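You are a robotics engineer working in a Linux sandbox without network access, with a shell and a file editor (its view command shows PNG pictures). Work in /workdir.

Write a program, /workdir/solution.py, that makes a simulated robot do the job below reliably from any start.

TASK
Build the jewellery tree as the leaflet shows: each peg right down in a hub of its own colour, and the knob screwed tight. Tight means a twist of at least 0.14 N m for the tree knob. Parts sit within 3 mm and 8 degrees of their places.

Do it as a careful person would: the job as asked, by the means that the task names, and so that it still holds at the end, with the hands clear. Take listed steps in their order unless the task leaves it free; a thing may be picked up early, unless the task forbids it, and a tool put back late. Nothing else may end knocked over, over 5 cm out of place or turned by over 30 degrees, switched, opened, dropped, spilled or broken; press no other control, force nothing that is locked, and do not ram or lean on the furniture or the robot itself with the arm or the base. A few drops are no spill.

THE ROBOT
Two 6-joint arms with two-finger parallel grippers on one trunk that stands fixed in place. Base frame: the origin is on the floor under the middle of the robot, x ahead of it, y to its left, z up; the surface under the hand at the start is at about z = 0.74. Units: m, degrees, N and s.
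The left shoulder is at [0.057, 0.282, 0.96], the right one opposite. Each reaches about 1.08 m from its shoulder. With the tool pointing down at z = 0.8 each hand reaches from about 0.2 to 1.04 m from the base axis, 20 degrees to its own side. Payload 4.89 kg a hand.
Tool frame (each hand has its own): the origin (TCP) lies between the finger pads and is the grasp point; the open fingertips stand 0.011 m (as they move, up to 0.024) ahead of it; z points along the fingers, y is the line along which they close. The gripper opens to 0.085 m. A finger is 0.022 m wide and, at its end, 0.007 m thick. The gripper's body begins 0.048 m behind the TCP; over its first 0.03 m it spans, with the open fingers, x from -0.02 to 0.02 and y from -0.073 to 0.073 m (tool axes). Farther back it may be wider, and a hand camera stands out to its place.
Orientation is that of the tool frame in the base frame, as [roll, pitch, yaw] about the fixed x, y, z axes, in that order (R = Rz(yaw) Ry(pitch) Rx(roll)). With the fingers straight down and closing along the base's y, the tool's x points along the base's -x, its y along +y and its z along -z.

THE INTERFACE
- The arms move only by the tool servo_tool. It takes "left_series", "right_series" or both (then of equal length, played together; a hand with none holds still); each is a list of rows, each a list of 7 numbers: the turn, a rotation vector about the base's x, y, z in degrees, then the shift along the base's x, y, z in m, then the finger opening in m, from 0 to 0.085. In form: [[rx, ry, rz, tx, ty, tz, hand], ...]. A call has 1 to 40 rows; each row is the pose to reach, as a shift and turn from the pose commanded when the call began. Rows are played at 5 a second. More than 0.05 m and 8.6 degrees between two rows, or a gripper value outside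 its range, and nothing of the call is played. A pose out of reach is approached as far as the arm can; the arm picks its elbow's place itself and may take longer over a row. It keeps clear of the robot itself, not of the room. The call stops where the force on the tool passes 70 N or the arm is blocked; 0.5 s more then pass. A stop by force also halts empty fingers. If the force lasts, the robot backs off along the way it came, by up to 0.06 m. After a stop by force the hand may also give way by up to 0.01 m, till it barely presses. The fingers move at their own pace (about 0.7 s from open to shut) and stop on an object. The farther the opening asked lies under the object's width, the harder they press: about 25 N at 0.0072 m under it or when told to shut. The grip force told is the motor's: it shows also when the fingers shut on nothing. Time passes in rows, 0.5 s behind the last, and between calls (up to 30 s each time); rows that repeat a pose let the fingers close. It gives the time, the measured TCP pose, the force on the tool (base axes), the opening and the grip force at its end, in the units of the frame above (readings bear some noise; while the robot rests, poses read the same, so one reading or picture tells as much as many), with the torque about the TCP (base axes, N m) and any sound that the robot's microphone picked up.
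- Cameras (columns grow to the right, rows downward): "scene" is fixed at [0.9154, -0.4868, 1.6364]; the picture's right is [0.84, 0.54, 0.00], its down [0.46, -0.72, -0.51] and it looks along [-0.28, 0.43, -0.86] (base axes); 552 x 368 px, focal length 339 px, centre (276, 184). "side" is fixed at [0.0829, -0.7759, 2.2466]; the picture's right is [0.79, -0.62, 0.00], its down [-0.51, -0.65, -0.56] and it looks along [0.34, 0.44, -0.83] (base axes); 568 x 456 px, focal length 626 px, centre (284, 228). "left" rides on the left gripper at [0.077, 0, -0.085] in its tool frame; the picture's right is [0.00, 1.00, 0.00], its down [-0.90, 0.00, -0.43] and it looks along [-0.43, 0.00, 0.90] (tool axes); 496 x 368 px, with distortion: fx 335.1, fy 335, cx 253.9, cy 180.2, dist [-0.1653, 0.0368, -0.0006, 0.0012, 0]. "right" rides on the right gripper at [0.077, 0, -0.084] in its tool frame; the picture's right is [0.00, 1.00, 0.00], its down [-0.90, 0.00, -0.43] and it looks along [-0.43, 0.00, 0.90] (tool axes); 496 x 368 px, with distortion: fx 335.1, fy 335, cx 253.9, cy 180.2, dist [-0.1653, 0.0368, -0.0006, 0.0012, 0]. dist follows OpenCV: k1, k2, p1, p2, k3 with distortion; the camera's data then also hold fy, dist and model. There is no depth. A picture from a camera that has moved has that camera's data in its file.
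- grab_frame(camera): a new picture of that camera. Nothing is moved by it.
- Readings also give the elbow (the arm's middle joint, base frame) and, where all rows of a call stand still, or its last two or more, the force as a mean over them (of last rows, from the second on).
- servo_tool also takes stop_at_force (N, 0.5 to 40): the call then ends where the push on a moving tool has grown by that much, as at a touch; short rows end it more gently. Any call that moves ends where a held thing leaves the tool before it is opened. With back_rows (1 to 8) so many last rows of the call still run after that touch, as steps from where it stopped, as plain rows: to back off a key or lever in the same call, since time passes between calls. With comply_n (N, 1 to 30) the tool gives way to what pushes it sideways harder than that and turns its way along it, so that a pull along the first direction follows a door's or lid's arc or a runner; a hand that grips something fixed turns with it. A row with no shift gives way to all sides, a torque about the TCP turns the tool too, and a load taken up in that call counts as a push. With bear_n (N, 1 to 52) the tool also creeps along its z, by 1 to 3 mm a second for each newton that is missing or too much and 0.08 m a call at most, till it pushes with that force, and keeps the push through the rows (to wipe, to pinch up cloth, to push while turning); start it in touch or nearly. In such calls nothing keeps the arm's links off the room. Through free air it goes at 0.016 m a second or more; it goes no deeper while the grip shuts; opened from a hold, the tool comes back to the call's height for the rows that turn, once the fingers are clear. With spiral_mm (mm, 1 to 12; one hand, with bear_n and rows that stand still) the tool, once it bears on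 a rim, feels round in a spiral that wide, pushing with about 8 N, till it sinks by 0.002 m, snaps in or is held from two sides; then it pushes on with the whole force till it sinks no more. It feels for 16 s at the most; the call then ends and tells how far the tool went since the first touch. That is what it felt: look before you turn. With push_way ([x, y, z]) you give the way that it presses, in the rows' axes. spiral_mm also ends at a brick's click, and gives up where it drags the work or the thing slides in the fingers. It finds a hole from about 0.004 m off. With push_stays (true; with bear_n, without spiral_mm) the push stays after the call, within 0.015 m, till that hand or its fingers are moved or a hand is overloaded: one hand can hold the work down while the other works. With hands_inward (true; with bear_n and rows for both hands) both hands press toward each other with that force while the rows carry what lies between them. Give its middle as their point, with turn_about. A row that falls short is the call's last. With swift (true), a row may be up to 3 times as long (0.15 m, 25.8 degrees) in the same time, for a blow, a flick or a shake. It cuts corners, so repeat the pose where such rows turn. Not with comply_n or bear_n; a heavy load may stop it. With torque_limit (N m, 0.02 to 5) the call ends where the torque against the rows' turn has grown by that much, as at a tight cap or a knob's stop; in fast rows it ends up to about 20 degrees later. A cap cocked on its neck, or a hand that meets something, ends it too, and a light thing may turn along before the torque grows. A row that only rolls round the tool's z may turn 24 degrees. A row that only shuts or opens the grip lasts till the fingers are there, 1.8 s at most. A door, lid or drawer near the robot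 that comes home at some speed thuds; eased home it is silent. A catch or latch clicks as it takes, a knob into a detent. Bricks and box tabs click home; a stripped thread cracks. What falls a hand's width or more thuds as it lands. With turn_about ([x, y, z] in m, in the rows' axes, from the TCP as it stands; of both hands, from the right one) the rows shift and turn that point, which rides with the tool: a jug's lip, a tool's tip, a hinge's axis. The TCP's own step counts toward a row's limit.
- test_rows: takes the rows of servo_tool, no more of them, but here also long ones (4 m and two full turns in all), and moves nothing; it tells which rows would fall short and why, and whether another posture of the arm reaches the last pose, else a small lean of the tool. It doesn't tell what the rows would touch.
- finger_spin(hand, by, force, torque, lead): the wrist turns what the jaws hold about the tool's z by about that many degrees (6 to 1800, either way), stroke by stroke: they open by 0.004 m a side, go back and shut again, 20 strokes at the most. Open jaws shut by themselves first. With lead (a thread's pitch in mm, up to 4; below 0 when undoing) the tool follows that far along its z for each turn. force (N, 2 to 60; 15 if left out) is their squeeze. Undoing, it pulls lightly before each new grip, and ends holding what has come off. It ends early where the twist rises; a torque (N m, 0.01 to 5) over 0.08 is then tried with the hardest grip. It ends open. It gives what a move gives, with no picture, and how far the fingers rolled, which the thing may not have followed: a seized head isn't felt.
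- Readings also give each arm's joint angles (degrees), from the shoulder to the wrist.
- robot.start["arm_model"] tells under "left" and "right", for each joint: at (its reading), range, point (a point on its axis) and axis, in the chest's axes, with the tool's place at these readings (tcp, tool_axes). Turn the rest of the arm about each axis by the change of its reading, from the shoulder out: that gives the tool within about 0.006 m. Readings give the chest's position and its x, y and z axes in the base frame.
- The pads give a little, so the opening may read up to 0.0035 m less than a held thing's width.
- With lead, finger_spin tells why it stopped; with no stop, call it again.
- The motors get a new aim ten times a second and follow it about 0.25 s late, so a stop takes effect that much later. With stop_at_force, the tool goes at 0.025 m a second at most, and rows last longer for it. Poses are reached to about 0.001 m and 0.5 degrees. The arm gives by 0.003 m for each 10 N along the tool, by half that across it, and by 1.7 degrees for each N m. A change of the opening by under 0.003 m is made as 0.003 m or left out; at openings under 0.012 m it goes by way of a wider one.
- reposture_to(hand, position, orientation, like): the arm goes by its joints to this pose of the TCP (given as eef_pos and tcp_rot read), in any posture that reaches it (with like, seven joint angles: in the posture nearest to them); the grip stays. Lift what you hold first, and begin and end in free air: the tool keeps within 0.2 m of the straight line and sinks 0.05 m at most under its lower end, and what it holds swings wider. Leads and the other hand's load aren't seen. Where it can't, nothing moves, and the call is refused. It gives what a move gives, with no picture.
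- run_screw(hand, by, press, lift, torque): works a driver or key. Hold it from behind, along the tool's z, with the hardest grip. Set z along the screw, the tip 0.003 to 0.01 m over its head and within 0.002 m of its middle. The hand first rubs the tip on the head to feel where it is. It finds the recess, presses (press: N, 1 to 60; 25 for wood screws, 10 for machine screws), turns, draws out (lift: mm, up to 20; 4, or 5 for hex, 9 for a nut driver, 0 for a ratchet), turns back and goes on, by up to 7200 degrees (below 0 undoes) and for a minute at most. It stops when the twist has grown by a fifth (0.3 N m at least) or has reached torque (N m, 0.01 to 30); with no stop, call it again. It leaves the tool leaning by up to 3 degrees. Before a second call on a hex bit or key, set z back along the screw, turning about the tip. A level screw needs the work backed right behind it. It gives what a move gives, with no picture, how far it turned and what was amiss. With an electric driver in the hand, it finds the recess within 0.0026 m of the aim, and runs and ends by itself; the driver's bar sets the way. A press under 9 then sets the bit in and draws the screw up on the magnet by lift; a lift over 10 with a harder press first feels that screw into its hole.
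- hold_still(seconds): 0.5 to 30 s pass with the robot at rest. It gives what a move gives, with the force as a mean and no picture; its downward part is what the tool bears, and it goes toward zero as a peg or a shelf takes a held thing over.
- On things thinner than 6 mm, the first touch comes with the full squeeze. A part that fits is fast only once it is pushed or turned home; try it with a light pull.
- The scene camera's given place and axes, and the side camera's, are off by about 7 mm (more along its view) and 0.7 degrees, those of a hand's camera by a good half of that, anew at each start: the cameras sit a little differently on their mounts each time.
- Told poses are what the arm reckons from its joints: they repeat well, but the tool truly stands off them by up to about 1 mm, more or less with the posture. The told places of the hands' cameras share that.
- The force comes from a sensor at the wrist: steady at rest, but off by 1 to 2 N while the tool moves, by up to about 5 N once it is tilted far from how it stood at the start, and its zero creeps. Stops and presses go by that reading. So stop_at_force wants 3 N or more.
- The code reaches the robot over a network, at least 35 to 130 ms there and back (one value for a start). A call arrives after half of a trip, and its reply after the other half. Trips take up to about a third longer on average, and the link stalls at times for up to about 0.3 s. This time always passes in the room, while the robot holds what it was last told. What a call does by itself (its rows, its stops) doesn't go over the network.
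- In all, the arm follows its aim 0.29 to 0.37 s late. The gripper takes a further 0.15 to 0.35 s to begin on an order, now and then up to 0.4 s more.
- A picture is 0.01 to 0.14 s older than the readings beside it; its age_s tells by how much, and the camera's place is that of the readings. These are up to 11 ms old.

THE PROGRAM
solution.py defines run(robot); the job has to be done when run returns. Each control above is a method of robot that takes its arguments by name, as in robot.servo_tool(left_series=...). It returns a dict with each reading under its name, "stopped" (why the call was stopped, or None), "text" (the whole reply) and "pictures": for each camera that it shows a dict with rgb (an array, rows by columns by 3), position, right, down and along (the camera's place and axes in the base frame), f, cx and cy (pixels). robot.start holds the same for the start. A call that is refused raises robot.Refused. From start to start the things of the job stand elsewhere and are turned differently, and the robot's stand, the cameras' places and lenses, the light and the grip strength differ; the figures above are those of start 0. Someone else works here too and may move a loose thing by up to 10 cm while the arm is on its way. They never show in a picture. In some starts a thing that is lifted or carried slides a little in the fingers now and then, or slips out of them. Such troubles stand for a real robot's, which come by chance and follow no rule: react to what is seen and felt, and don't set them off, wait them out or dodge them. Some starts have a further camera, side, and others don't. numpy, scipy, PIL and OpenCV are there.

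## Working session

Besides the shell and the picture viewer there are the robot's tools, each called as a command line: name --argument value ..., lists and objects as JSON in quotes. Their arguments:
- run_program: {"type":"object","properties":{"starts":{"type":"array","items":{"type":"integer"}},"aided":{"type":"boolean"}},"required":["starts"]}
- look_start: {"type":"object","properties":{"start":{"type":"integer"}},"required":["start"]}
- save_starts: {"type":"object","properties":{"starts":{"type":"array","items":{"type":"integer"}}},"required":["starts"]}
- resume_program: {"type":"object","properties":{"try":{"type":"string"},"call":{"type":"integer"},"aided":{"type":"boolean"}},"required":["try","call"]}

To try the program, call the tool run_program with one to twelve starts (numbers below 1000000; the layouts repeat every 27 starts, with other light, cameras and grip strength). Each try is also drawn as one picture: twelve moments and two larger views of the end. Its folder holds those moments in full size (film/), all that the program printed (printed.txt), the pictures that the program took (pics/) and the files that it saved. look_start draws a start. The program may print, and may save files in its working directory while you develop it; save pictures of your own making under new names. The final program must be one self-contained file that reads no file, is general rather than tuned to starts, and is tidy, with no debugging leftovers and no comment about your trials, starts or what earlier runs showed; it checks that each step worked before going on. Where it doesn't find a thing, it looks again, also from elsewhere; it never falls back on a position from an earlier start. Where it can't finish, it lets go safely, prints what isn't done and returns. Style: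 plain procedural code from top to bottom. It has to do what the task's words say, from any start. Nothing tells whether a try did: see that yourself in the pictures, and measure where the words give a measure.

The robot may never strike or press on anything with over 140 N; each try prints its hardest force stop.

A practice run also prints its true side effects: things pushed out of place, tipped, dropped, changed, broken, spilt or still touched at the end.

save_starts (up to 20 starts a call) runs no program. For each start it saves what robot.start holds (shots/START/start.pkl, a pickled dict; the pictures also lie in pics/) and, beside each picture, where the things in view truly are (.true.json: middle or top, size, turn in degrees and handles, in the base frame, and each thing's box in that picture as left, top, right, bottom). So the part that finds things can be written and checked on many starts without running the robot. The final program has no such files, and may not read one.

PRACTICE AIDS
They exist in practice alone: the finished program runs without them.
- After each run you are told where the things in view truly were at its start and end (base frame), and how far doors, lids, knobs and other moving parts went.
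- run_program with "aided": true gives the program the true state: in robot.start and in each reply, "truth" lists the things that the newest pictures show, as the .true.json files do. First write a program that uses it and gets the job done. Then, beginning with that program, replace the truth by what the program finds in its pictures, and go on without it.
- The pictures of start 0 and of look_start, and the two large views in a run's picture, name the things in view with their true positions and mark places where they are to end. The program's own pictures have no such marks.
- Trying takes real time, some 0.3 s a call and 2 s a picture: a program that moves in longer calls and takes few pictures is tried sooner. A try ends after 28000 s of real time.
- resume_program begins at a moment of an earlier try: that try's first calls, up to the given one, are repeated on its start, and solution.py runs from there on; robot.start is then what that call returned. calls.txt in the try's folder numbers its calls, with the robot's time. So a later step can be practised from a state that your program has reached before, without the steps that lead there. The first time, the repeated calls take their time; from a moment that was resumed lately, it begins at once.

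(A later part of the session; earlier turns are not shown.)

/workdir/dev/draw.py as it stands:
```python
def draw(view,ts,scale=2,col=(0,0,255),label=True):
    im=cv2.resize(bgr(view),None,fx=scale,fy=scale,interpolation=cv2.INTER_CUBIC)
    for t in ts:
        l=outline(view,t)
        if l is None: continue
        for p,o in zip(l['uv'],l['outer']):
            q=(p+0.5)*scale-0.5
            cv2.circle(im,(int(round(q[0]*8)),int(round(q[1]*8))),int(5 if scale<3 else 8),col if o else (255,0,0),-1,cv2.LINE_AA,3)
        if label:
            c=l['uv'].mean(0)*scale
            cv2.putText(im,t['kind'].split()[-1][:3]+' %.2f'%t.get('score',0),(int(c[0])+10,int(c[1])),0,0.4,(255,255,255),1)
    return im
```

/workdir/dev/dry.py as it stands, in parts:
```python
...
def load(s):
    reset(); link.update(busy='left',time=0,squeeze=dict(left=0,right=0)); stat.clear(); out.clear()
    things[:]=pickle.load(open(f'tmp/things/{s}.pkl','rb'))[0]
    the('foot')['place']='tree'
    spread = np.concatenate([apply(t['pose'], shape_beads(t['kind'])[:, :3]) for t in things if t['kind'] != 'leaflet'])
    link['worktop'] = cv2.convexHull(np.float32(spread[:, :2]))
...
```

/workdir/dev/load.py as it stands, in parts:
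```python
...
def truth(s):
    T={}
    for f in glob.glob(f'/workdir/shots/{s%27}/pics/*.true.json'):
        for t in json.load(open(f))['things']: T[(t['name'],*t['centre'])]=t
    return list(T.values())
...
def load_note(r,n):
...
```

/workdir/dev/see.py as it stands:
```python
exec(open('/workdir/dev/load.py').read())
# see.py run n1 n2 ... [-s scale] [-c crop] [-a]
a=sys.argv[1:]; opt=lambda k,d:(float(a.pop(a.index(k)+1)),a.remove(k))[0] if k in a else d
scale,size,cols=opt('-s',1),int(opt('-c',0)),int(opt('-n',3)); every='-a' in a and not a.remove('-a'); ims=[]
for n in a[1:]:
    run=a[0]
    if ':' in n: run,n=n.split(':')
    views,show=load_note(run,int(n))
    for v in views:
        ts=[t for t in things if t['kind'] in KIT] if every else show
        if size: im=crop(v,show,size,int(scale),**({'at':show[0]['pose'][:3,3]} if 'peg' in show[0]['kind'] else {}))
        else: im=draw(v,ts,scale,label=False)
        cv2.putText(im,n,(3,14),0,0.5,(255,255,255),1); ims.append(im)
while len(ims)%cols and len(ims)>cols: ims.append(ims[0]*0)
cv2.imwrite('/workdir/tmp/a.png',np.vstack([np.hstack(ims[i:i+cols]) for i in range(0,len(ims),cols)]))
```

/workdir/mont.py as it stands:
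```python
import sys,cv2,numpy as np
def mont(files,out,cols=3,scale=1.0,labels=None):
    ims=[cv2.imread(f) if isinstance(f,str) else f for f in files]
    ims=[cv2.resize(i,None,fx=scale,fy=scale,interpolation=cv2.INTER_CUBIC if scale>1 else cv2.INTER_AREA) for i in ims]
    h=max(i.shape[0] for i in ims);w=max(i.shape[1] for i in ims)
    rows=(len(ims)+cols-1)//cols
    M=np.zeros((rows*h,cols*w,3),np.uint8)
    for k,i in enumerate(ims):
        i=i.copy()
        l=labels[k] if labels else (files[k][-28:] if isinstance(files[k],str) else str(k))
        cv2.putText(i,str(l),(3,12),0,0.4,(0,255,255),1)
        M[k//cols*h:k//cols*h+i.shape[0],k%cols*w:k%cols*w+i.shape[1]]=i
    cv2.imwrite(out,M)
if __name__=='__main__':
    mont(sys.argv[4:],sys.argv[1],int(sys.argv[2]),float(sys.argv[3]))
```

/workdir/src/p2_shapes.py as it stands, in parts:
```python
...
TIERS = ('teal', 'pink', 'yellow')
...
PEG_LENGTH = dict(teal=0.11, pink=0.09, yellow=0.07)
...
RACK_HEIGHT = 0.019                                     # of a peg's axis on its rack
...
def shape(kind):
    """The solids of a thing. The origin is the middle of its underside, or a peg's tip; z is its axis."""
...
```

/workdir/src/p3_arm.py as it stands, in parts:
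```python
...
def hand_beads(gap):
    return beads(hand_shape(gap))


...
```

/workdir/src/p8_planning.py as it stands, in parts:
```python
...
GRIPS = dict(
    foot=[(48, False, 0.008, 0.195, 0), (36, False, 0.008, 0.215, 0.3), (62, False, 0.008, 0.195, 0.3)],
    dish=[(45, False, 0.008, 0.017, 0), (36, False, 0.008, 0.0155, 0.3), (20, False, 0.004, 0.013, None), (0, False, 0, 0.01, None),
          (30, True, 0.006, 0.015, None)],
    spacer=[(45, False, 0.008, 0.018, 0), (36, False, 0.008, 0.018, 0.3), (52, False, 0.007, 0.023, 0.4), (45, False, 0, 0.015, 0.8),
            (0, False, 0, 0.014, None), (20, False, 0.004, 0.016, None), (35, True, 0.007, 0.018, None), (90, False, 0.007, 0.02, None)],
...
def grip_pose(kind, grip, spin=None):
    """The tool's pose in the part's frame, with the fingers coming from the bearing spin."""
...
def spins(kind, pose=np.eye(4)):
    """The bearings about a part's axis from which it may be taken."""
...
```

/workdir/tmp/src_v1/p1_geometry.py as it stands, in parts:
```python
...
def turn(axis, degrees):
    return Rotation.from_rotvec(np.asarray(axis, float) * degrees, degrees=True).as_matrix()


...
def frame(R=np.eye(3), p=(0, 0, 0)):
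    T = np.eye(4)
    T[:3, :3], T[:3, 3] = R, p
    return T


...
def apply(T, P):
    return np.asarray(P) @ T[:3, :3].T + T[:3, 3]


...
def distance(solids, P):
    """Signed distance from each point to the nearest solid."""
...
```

```bash
cd /workdir && cat > tmp/t23.py <<'EOF'
exec(open('dev/load.py').read())
for n in (102,118,134):
    views,_=load_note('026_start34',n)
    print(n,[(t['kind'],t['place'],np.round(t['pose'][:3,3],3).tolist(),round(np.linalg.det(t['pose'][:3,:3]),3)) for t in things if t['place']!='table' or abs(np.linalg.det(t['pose'][:3,:3])-1)>1e-3][-9:])
    print([round(np.linalg.det(t['pose'][:3,:3]),4) for t in things])
EOF
python tmp/t23.py | sed 's/np.float64//g'; python dev/see.py 026_start34 102 118 134 -a -n 2 -s 1.5
```

```text
102 [('teal hub', 'tree', [0.661, -0.08, 0.821], (1.0)), ('pink peg', 'left', [0.63, -0.142, 0.939], (1.0)), ('spacer', 'tree', [0.662, -0.079, 0.856], (1.0)), ('spacer', 'tree', [0.662, -0.079, 0.786], (1.0)), ('pink hub', 'tree', [0.662, -0.079, 0.892], (1.0)), ('teal peg', 'tree', [0.672, -0.069, 0.831], (1.0)), ('teal peg', 'tree', [0.651, -0.069, 0.831], (1.0)), ('teal peg', 'tree', [0.651, -0.091, 0.831], (1.0)), ('teal peg', 'tree', [0.672, -0.091, 0.831], (1.0))]
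[(1.0), (1.0), (1.0), (1.0), (1.0), (1.0), (1.0), (1.0), (1.0), (1.0), (1.0), (1.0), (1.0), (1.0), (1.0), (1.0), (1.0), (1.0), (1.0), (1.0), (1.0), (1.0), (1.0), (1.0), (1.0)]
118 [('dish', 'tree', [0.662, -0.079, 0.762], (1.0)), ('teal hub', 'tree', [0.662, -0.08, 0.821], (1.0)), ('spacer', 'tree', [0.662, -0.079, 0.856], (1.0)), ('spacer', 'tree', [0.662, -0.079, 0.786], (1.0)), ('pink hub', 'tree', [0.662, -0.079, 0.892], (1.0)), ('teal peg', 'tree', [0.673, -0.07, 0.831], (1.0)), ('teal peg', 'tree', [0.652, -0.068, 0.831], (1.0)), ('teal peg', 'tree', [0.651, -0.09, 0.831], (1.0)), ('teal peg', 'tree', [0.672, -0.091, 0.831], (1.0))]
[(1.0), (1.0005), (1.0005), (1.0005), (1.0), (1.0), (1.0), (1.0), (1.0), (1.0), (1.0), (1.0), (1.0), (1.0), (1.0), (1.0), (1.0005), (1.0005), (1.0005), (1.0005), (1.0005), (1.0005), (1.0005), (1.0), (1.0)]
134 [('dish', 'tree', [0.662, -0.079, 0.762], (1.015)), ('teal hub', 'tree', [0.662, -0.08, 0.822], (1.015)), ('spacer', 'tree', [0.662, -0.079, 0.856], (1.015)), ('spacer', 'tree', [0.662, -0.079, 0.786], (1.015)), ('pink hub', 'tree', [0.662, -0.079, 0.892], (1.015)), ('teal peg', 'tree', [0.673, -0.069, 0.832], (1.015)), ('teal peg', 'tree', [0.652, -0.068, 0.832], (1.015)), ('teal peg', 'tree', [0.651, -0.09, 0.832], (1.015)), ('teal peg', 'tree', [0.672, -0.091, 0.832], (1.015))]
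[(1.0), (1.0155), (1.0155), (1.0155), (1.0), (1.0), (1.0), (1.0), (1.0), (1.0), (1.0), (1.0), (1.0), (1.0), (1.0), (1.0), (1.0155), (1.0155), (1.0155), (1.0155), (1.0155), (1.0155), (1.0155), (1.0), (1.0)]
```

View /workdir/tmp/a.png

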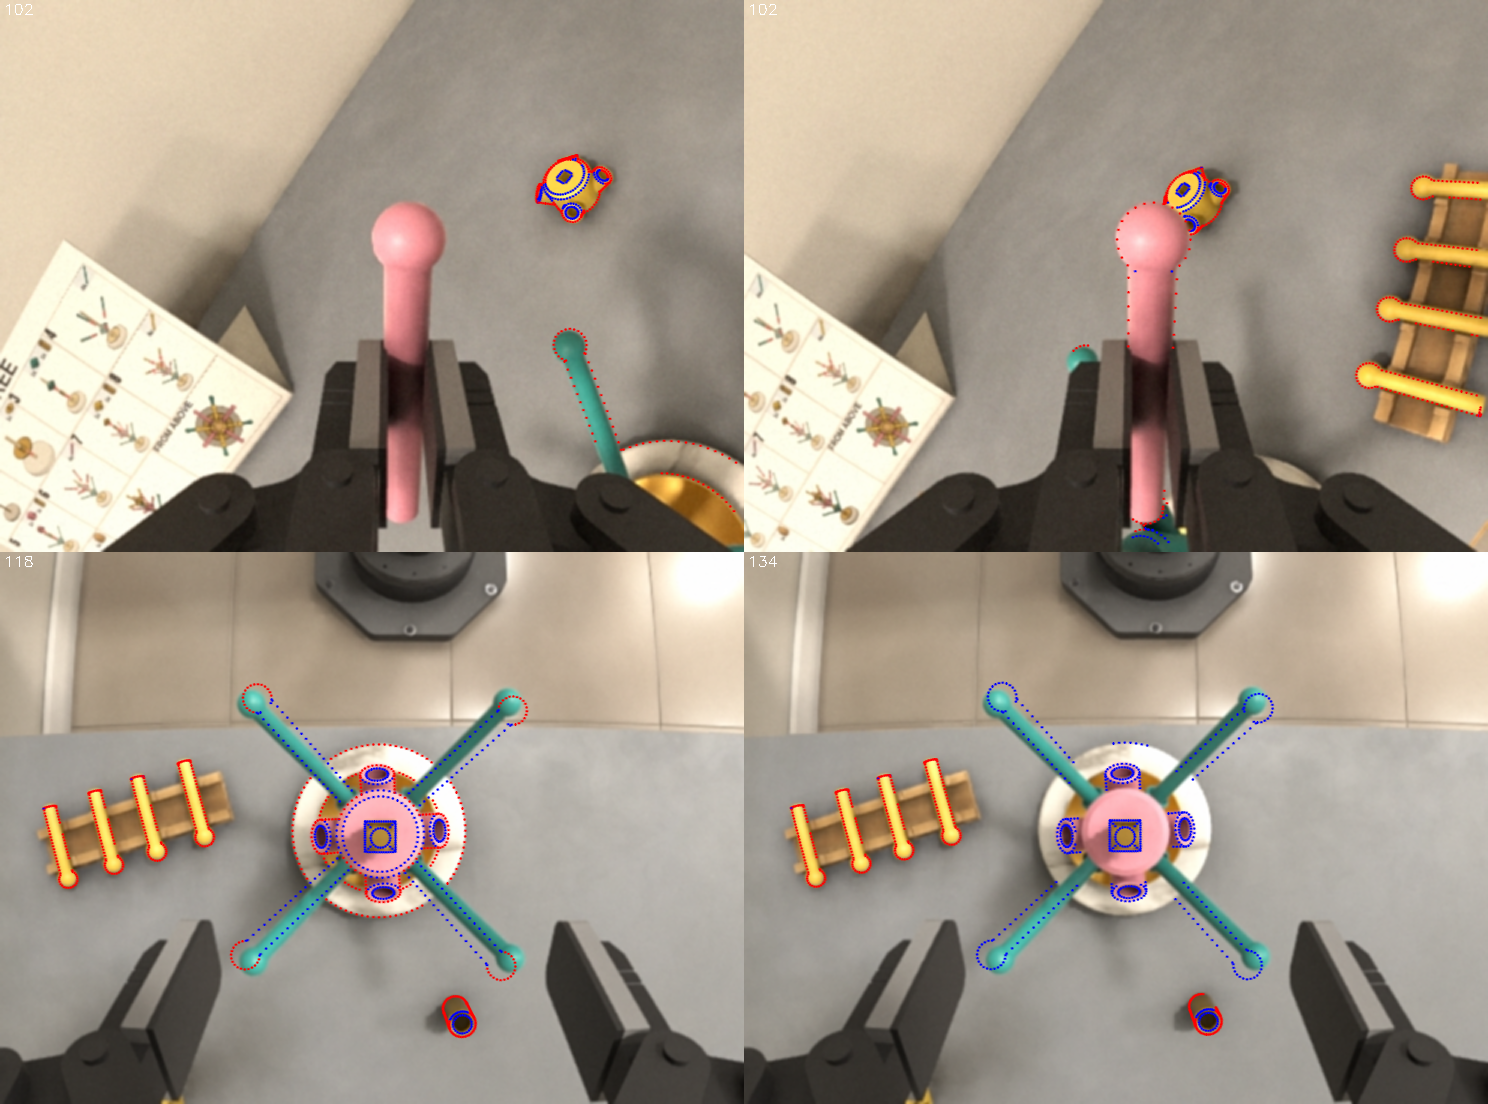

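```bash
cd /workdir && cat > tmp/t24.py <<'EOF'
exec(open('dev/load.py').read())
for c in TIERS:
    L=PEG_LENGTH[c]; peg=frame(turn(Y,90),(-L/2,0.02,RACK_HEIGHT)); row=[]
    for g in GRIPS['peg'][:11]:
        d=[]
        for gap in (0.026,0.01):
            b=hand_beads(gap); T=peg@grip_pose(c+' peg',g,spins(c+' peg',peg)[0])
            d.append((distance(shape(c+' rack'),apply(T,b[:,:3]))-b[:,3]).min()*1000)
        row.append('%d/%.0f:%.1f,%.1f'%(g[0],g[2]*1000,*d))
    print(c,' '.join(row))
# offsets of pegs along their racks, from the truth
for s in range(0,27,3):
    T=truth(s); out=[]
    for c in TIERS:
        r=[t for t in T if 'rack' in t['name'] and c in t['name']] 
        out.append([t['name'] for t in T if 'rack' in t['name']][:1])
    break
print(set(t['name'] for t in truth(0)))
EOF
python tmp/t24.py; grep -h -E "^(grip yellow peg)" runs/026_start51/log.txt | cut -c1-120; python dev/see.py 026_start51 112 114 -a -n 2 -s 1.5
```

```text
teal 48/1:6.7,6.0 41/-0:6.3,6.2 57/2:6.7,6.0 66/2:8.3,7.5 76/2:8.3,8.0 90/4:9.7,9.7 90/7:7.8,7.0 90/4:9.7,9.7 70/4:5.7,5.4 115/3:5.6,5.0 120/-1:9.4,8.5
pink 48/1:6.0,5.8 41/-0:3.5,3.6 57/2:5.1,4.3 66/2:4.8,4.1 76/2:4.0,3.6 90/4:5.3,5.3 90/7:5.3,5.3 90/4:5.3,5.3 70/4:1.4,1.0 115/3:2.5,1.7 120/-1:7.2,6.3
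yellow 48/1:2.8,2.7 41/-0:1.0,0.7 57/2:2.7,1.9 66/2:2.0,1.9 76/2:1.0,0.2 90/4:0.9,0.9 90/7:0.9,0.9 90/4:0.9,0.9 70/4:-0.5,-1.4 115/3:0.7,-0.1 120/-1:5.1,4.3
{'teal tree peg', 'brass spacer', 'marble tree foot', 'pink tree peg', 'teal tree hub', 'yellow tree peg', 'pink tree hub', 'ring dish'}
grip yellow peg right False 0.0097 [0.76 1.23 1.33] 20.5 [-17.08 1.49 43.98] [0.7403 -0.0648 -0.6691] #103
grip yellow peg right False 0.0097 [0.54 1.05 1.28] 21 [-17.08 1.49 43.98] [0.7403 -0.0648 -0.6691] #108
grip yellow peg right True 0.0256 [-0.2 -0.2 0.8] 0 [-19.01 5.81 35] [0.9563 -0.2924 -0] #113
grip yellow peg right True 0.0256 [-0.1 0.6 2.5] 0.1 [-17.22 -9.94 35] [0.866 0.5 -0] #115
grip yellow peg right True 0.0256 [0.1 0.2 0.1] 0.1 [-19.01 5.81 35] [0.9563 -0.2924 -0] #117
grip yellow peg right True 0.0256 [0.3 0.9 2.4] 0.1 [-17.22 -9.94 35] [0.866 0.5 -0] #119
grip yellow peg right True 0.0256 [-0.4 0.1 0.9] 0 [-19.01 5.81 35] [0.9563 -0.2924 -0] #121
grip yellow peg right False 0.0101 [0.61 1.46 1.12] 21 [-16.89 2.98 43.98] [0.7319 -0.129 -0.6691] #123
grip yellow peg left False 0.0097 [-0.58 1.06 -0.23] 20.4 [-21.98 -0 29.06] [0.866 0 0.5] #128
grip yellow peg right False 0.0097 [0.32 1.24 0.87] 20.7 [-16.89 2.98 43.98] [0.7319 -0.129 -0.6691] #130
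```

View /workdir/tmp/a.png

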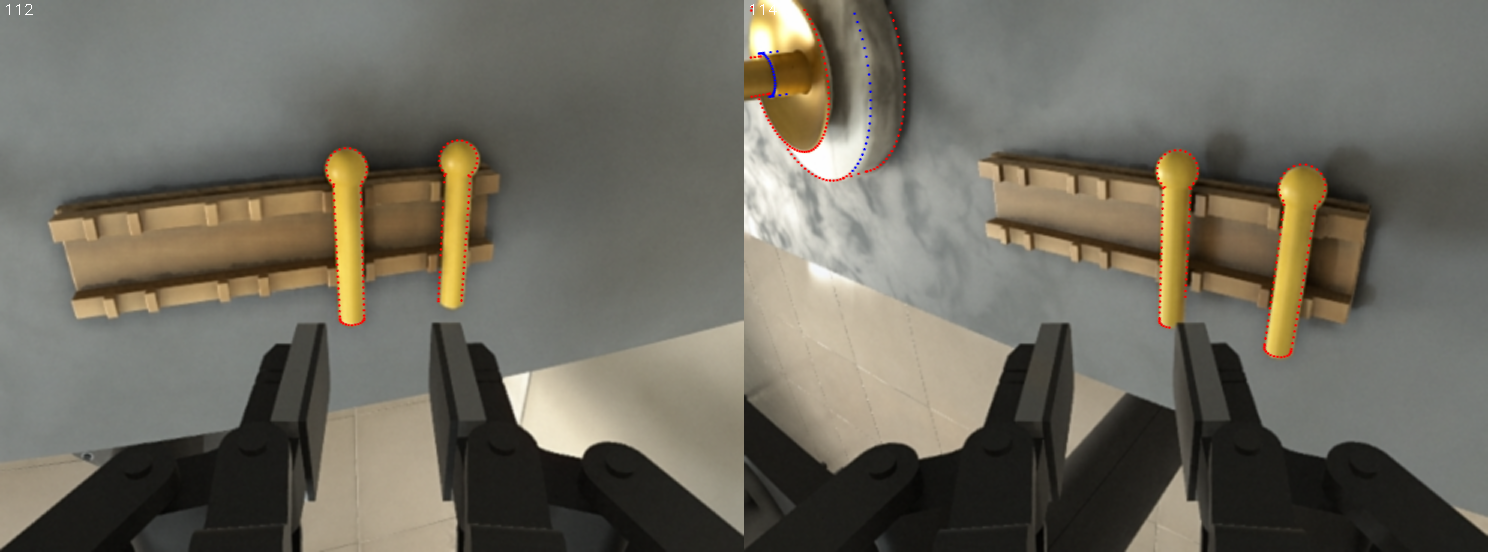

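```bash
cd /workdir && wc -l src/*.py && cat build.sh && cat src/p1*.py src/p2*.py
```

```text
  212 src/p1_geometry.py
  102 src/p2_shapes.py
  101 src/p3_arm.py
  232 src/p4_motion.py
  205 src/p5_pictures.py
  186 src/p6_finding.py
  211 src/p7_looking.py
  255 src/p8_planning.py
  275 src/p9a_actions.py
  127 src/p9b_main.py
 1906 total
#!/bin/bash
cd /workdir
if [ "$1" = final ]; then cat src/p*.py | grep -v '^ *note(' > solution.py; else cat src/p*.py dev/note.py $1 > solution.py; fi
python -c "import solution"
"""Builds the jewellery tree: dish, three tiers of spacer, hub and four pegs, then the knob.

Parts are found by fitting their shapes to the hand cameras' pictures. Every move is planned
against a model of the arm, the hand and the things on the table. Units: m, degrees, N.
"""
import functools
import itertools
import math

import cv2
import numpy as np
from scipy.ndimage import map_coordinates
from scipy.sparse.csgraph import dijkstra
from scipy.spatial import cKDTree
from scipy.spatial.transform import Rotation

X, Y, Z = np.eye(3)
norm = np.linalg.norm


# ---------------------------------------------------------------- frames and solids

def unit(v):
    v = np.asarray(v, float)
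    return v / np.maximum(norm(v, axis=-1, keepdims=True), 1e-12)


def turn(axis, degrees):
    return Rotation.from_rotvec(np.asarray(axis, float) * degrees, degrees=True).as_matrix()


def turn_of(R):
    return Rotation.from_matrix(R).as_rotvec(degrees=True)


def heading(degrees):
    return np.array([math.cos(math.radians(degrees)), math.sin(math.radians(degrees)), 0.0])


def bearing(v):
    return math.degrees(math.atan2(v[1], v[0]))


def frame(R=np.eye(3), p=(0, 0, 0)):
    T = np.eye(4)
    T[:3, :3], T[:3, 3] = R, p
    return T


def nudge(x):
    return frame(turn(x[3:6], 1), x[:3])


def inverse(T):
    return frame(T[:3, :3].T, -T[:3, :3].T @ T[:3, 3])


def apply(T, P):
    return np.asarray(P) @ T[:3, :3].T + T[:3, 3]


def shifted(T, by):
    T = np.array(T)
    T[..., :3, 3] += by
    return T


def pointing(yaw, pitch=0.0):
    """Tool axes with the fingers down, then swung by pitch toward the heading yaw."""
    return turn(Z, yaw) @ turn(Y, -pitch) @ np.diag([-1.0, 1.0, -1.0])


def cone(a, b, ra, rb=None, rims=(1, 1), sides=8):
    """rims: which end circles show as edges; sides: edge points along each flank."""
    a, b = np.array(a, float), np.array(b, float)
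    return dict(form='cone', a=a, b=b, axis=unit(b - a), length=norm(b - a),
                ra=ra, rb=ra if rb is None else rb, rims=rims, sides=sides)


def ball(centre, r):
    return dict(form='ball', a=np.array(centre, float), ra=r)


def block(centre, half, R=np.eye(3)):
    return dict(form='block', a=np.array(centre, float), half=np.array(half, float), R=R)


def ring(centre, axis, r):
    """A circular edge without a body."""
    return dict(form='ring', a=np.array(centre, float), axis=np.array(axis, float), ra=r)


def crease(a, b, points=8):
    """A straight edge without a body."""
    return dict(form='crease', a=np.array(a, float), b=np.array(b, float), sides=points)


def circle(centre, axis, r, points):
    u = unit(np.cross(axis, X if abs(axis[0]) < 0.8 else Y))
    v = np.cross(axis, u)
    angle = np.linspace(0, 2 * np.pi, points, endpoint=False)[:, None]
    return centre + r * (np.cos(angle) * u + np.sin(angle) * v), np.cos(angle) * v - np.sin(angle) * u


def distance(solids, P):
    """Signed distance from each point to the nearest solid."""
    best = np.full(len(P), np.inf)
    for s in solids:
        o = P - s['a']
        if s['form'] == 'ball':
            best = np.minimum(best, norm(o, axis=1) - s['ra'])
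            continue
        if s['form'] == 'block':
            out = np.abs(o @ s['R']) - s['half']
        elif s['form'] == 'cone':
            h = o @ s['axis']
            r = np.sqrt(np.maximum(np.einsum('ij,ij->i', o, o) - h * h, 0))
            out = np.c_[r - np.interp(h, [0, s['length']], [s['ra'], s['rb']]), np.maximum(-h, h - s['length'])]
        else:
            continue
        best = np.minimum(best, norm(np.maximum(out, 0), axis=1) + np.minimum(out.max(1), 0))
    return best


def beads(solids):
    """Rows of x, y, z, radius: balls that fill the solids, with points on their corners and rims."""
    rows = []

    def add(P, r):
        rows.append(np.c_[P, np.broadcast_to(r, len(P))])

    for s in solids:
        if s['form'] == 'ball':
            add([s['a']], s['ra'])
        elif s['form'] == 'block':
            r = s['half'].min()
            ticks = [np.linspace(r - h, h - r, 1 + math.ceil(2 * (h - r) / max(r, 0.005) - 0.2)) for h in s['half']]
            add(s['a'] + np.array(list(itertools.product(*ticks))) @ s['R'].T, r)
            add(s['a'] + np.array(list(itertools.product(*[(-h, h) for h in s['half']]))) @ s['R'].T, 0.0)
        elif s['form'] == 'cone':
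            r = min(s['ra'], s['rb'], s['length'] / 2)
            add(s['a'] + np.outer(np.linspace(r, s['length'] - r, math.ceil(s['length'] / max(r, 0.004))), s['axis']), r)
            for centre, radius in ((s['a'], s['ra']), (s['b'], s['rb'])):
                add(circle(centre, s['axis'], radius, 8 + int(500 * radius))[0], 0.0)
    return np.concatenate(rows)


def ray_depth(solids, eye, dirs, shrink=0.0):
    """How far each ray from the eye runs before it meets a solid."""
    best = np.full(len(dirs), np.inf)
    with np.errstate(divide='ignore', invalid='ignore'):
        for s in solids:
            o = eye - s['a']
            if s['form'] == 'ball':
                m = -dirs @ o
                t = m - np.sqrt(m * m - o @ o + (s['ra'] - shrink) ** 2)
            elif s['form'] == 'block':
                o, d = o @ s['R'], dirs @ s['R']
                t1, t2 = (shrink - s['half'] - o) / d, (s['half'] - shrink - o) / d
                t = np.minimum(t1, t2).max(1)
                t = np.where(t < np.maximum(t1, t2).min(1), t, np.nan)
            elif s['form'] == 'cone':
                slope = (s['rb'] - s['ra']) / s['length']
                oz, dz = o @ s['axis'], dirs @ s['axis']
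                r = s['ra'] - shrink + slope * oz
                A, B, C = 1 - dz * dz * (1 + slope ** 2), dirs @ o - (oz + r * slope) * dz, o @ o - oz * oz - r * r
                root = np.sqrt(B * B - A * C)
                t = np.full(len(dirs), np.nan)
                for q in ((-B - root) / A, (-B + root) / A):
                    t = np.fmin(t, np.where(np.abs(oz + q * dz - s['length'] / 2) < s['length'] / 2 - shrink, q, np.nan))
                for h in (shrink, s['length'] - shrink):
                    q = (h - oz) / dz
                    t = np.fmin(t, np.where(A * q * q + 2 * B * q + C < 0, q, np.nan))
            else:
                continue
            best = np.fmin(best, np.where(t > 0, t, np.nan))
    return best


def contours(solids, eye):
    """Points and tangents of all edges and flanks of the solids as seen from the eye."""
    parts = []

    def round_edge(centre, axis, r):
        parts.append(circle(centre, axis, r, 24 if r < 0.0095 else 48 if r < 0.03 else 96))

    def straight_edge(a, b, n):
        parts.append((a + np.outer((np.arange(n) + 0.5) / n, b - a), np.tile(unit(b - a), (n, 1))))

    for s in solids:
        o = eye - s['a']
        if s['form'] == 'ring':
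            round_edge(s['a'], s['axis'], s['ra'])
        elif s['form'] == 'crease':
            straight_edge(s['a'], s['b'], s['sides'])
        elif s['form'] == 'ball':
            q = s['ra'] ** 2 / (o @ o)
            round_edge(s['a'] + o * q, unit(o), s['ra'] * math.sqrt(max(1 - q, 0)))
        elif s['form'] == 'cone':
            for centre, r, shown in zip((s['a'], s['b']), (s['ra'], s['rb']), s['rims']):
                if shown:
                    round_edge(centre, s['axis'], r)
            h = o @ s['axis']
            radial = o - h * s['axis']
            cos = (s['ra'] + (s['rb'] - s['ra']) * h / s['length']) / max(norm(radial), 1e-9)
            if s['sides'] and abs(cos) < 1:
                sideways = math.sqrt(1 - cos * cos) * np.cross(s['axis'], unit(radial))
                for n in (cos * unit(radial) + sideways, cos * unit(radial) - sideways):
                    straight_edge(s['a'] + s['ra'] * n, s['b'] + s['rb'] * n, s['sides'])
    return np.concatenate([p for p, _ in parts]), np.concatenate([t for _, t in parts])


# ---------------------------------------------------------------- the kit, as in the leaflet

TABLE = 0.74
TIERS = ('teal', 'pink', 'yellow')
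STEPS = ['dish'] + [kind for c in TIERS for kind in ['spacer', c + ' hub'] + 4 * [c + ' peg']] + ['knob']
PEG_LENGTH = dict(teal=0.11, pink=0.09, yellow=0.07)
SOCKET_BEARING = dict(teal=45, pink=0, yellow=45)       # from a face of the square bore
SOCKET_MOUTH = np.array([0.0283, 0.0, 0.0212])
SOCKET_RISE = 40.0
SOCKET_DEPTH = 0.0173
PEG_RADIUS, BALL_RADIUS = 0.005, 0.0073
RACK_HEIGHT = 0.019                                     # of a peg's axis on its rack
RACK_NOTCHES = (-0.064, -0.02, 0.02, 0.064)
FOOT_RADIUS, ROD_SHOULDER, ROD_TOP = 0.0675, 0.2515, 0.268
HEIGHT = dict(foot=0.022, dish=0.024, spacer=0.036, hub=0.034, knob=0.026)
WIDTH = dict(foot=0.01, dish=0.0245, spacer=0.0205, hub=0.039, peg=0.01, knob=0.027)        # between the pads
LEAFLET_WIDTH, LEAFLET_LEAN = 0.44, 33.0
THREAD_PITCH = 0.0015


def family(kind):
    return kind.split()[-1]


def socket(colour, k):
    """Frame of a hub's socket: the origin in its mouth, z pointing out of it."""
    swing = turn(Z, SOCKET_BEARING[colour] + 90 * k)
    return frame(swing @ turn(Y, 90 - SOCKET_RISE), swing @ SOCKET_MOUTH)


@functools.cache
def shape(kind):
    """The solids of a thing. The origin is the middle of its underside, or a peg's tip; z is its axis."""
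    colour, sort = kind.split()[0], family(kind)
    up = lambda z: (0, 0, z)
    quarters = [turn(Z, 90 * k) for k in range(4)]
    if sort == 'foot':
        a, neck = 0.0049, ROD_SHOULDER + 0.0042
        solids = [cone(up(0), up(HEIGHT['foot']), FOOT_RADIUS, sides=4), block(up(ROD_SHOULDER / 2), (a, a, ROD_SHOULDER / 2)),
                  cone(up(ROD_SHOULDER), up(neck), a, 0.0033, rims=(0, 0), sides=0),
                  cone(up(neck), up(ROD_TOP - 0.0015), 0.0036, rims=(0, 0), sides=10),
                  cone(up(ROD_TOP - 0.0015), up(ROD_TOP), 0.0036, 0.0028, rims=(0, 1), sides=0)]
        for R in quarters:
            solids += [crease(R @ (a, a, 0.03), R @ (a, a, ROD_SHOULDER), 50),
                       crease(R @ (a, -0.9 * a, ROD_SHOULDER), R @ (a, 0.9 * a, ROD_SHOULDER), 12),
                       crease(R @ (a, a, ROD_SHOULDER), R @ (0.0027, 0.0027, neck), 3)]
        return solids
    if sort == 'square':
        a = 0.0049
        return [block(up(-0.0002), (a, a, 0.0002))] + [crease(R @ (a, -0.85 * a, 0), R @ (a, 0.85 * a, 0), 14) for R in quarters]
    if sort == 'dish':
        return [cone(up(0.0005), up(0.0117), 0.02, 0.0466, rims=(0, 1), sides=0),
                cone(up(0), up(HEIGHT['dish']), 0.012, rims=(0, 1), sides=6), ring(up(HEIGHT['dish']), Z, 0.0074)]
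    if sort == 'spacer':
        return [cone(up(0), up(HEIGHT['spacer']), 0.0103, sides=16),
                ring(up(0), Z, 0.0073), ring(up(HEIGHT['spacer']), Z, 0.0073)]
    if sort == 'knob':
        return [cone(up(0), up(0.017), 0.0138), cone(up(0.017), up(0.0222), 0.0138, 0.0102, rims=(0, 1), sides=2),
                cone(up(0.0222), up(HEIGHT['knob']), 0.0102, 0.003, rims=(0, 0), sides=2)]
    if sort == 'hub':
        top, a = HEIGHT['hub'], 0.0053
        solids = [cone(up(0), up(0.003), 0.017, 0.02, rims=(1, 0), sides=0),
                  cone(up(0.003), up(top - 0.003), 0.02),
                  cone(up(top - 0.003), up(top), 0.02, 0.017, rims=(0, 1), sides=0)]
        for k, R in enumerate(quarters):
            mouth, axis = socket(colour, k)[:3, 3], socket(colour, k)[:3, 2]
            solids += [cone(mouth - 0.016 * axis, mouth, 0.00815, rims=(0, 1)), ring(mouth, axis, 0.0052)]
            solids += [crease(R @ (a, -0.8 * a, z), R @ (a, 0.8 * a, z), 5) for z in (0, top)]
        return solids
    if sort == 'leaflet':
        w, lean = LEAFLET_WIDTH / 2, turn(Y, LEAFLET_LEAN)
        return [block(lean @ (0.055, 0, 0.16), (0.062, w + 0.008, 0.16), lean)]
    length = PEG_LENGTH[colour]
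    if sort == 'peg':
        return [cone(up(0), up(length - BALL_RADIUS), PEG_RADIUS, rims=(1, 0), sides=24),
                ball(up(length - BALL_RADIUS), BALL_RADIUS)]
    if sort == 'rack':
        solids = [block(up(0.0025), (0.3 * length, 0.086, 0.0025))]
        for x in (-0.22 * length, 0.22 * length):
            solids.append(block((x, 0, 0.007), (0.0035, 0.082, 0.007)))
            solids += [block((x, y, 0.016), (0.0035, half, 0.003))
                       for y, half in ((-0.0765, 0.0055), (-0.042, 0.015), (0, 0.013), (0.042, 0.015), (0.0765, 0.0055))]
        return solids


@functools.cache
def shape_beads(kind):
    return beads(shape(kind))


@functools.cache
def bounds(kind):
    """Middle and half sizes of the box round a thing, in its own frame."""
    b = shape_beads(kind)
    low, high = (b[:, :3] - b[:, 3:]).min(0), (b[:, :3] + b[:, 3:]).max(0)
    return (low + high) / 2, (high - low) / 2


def middle(thing):
    return apply(thing['pose'], bounds(thing['kind'])[0])
```

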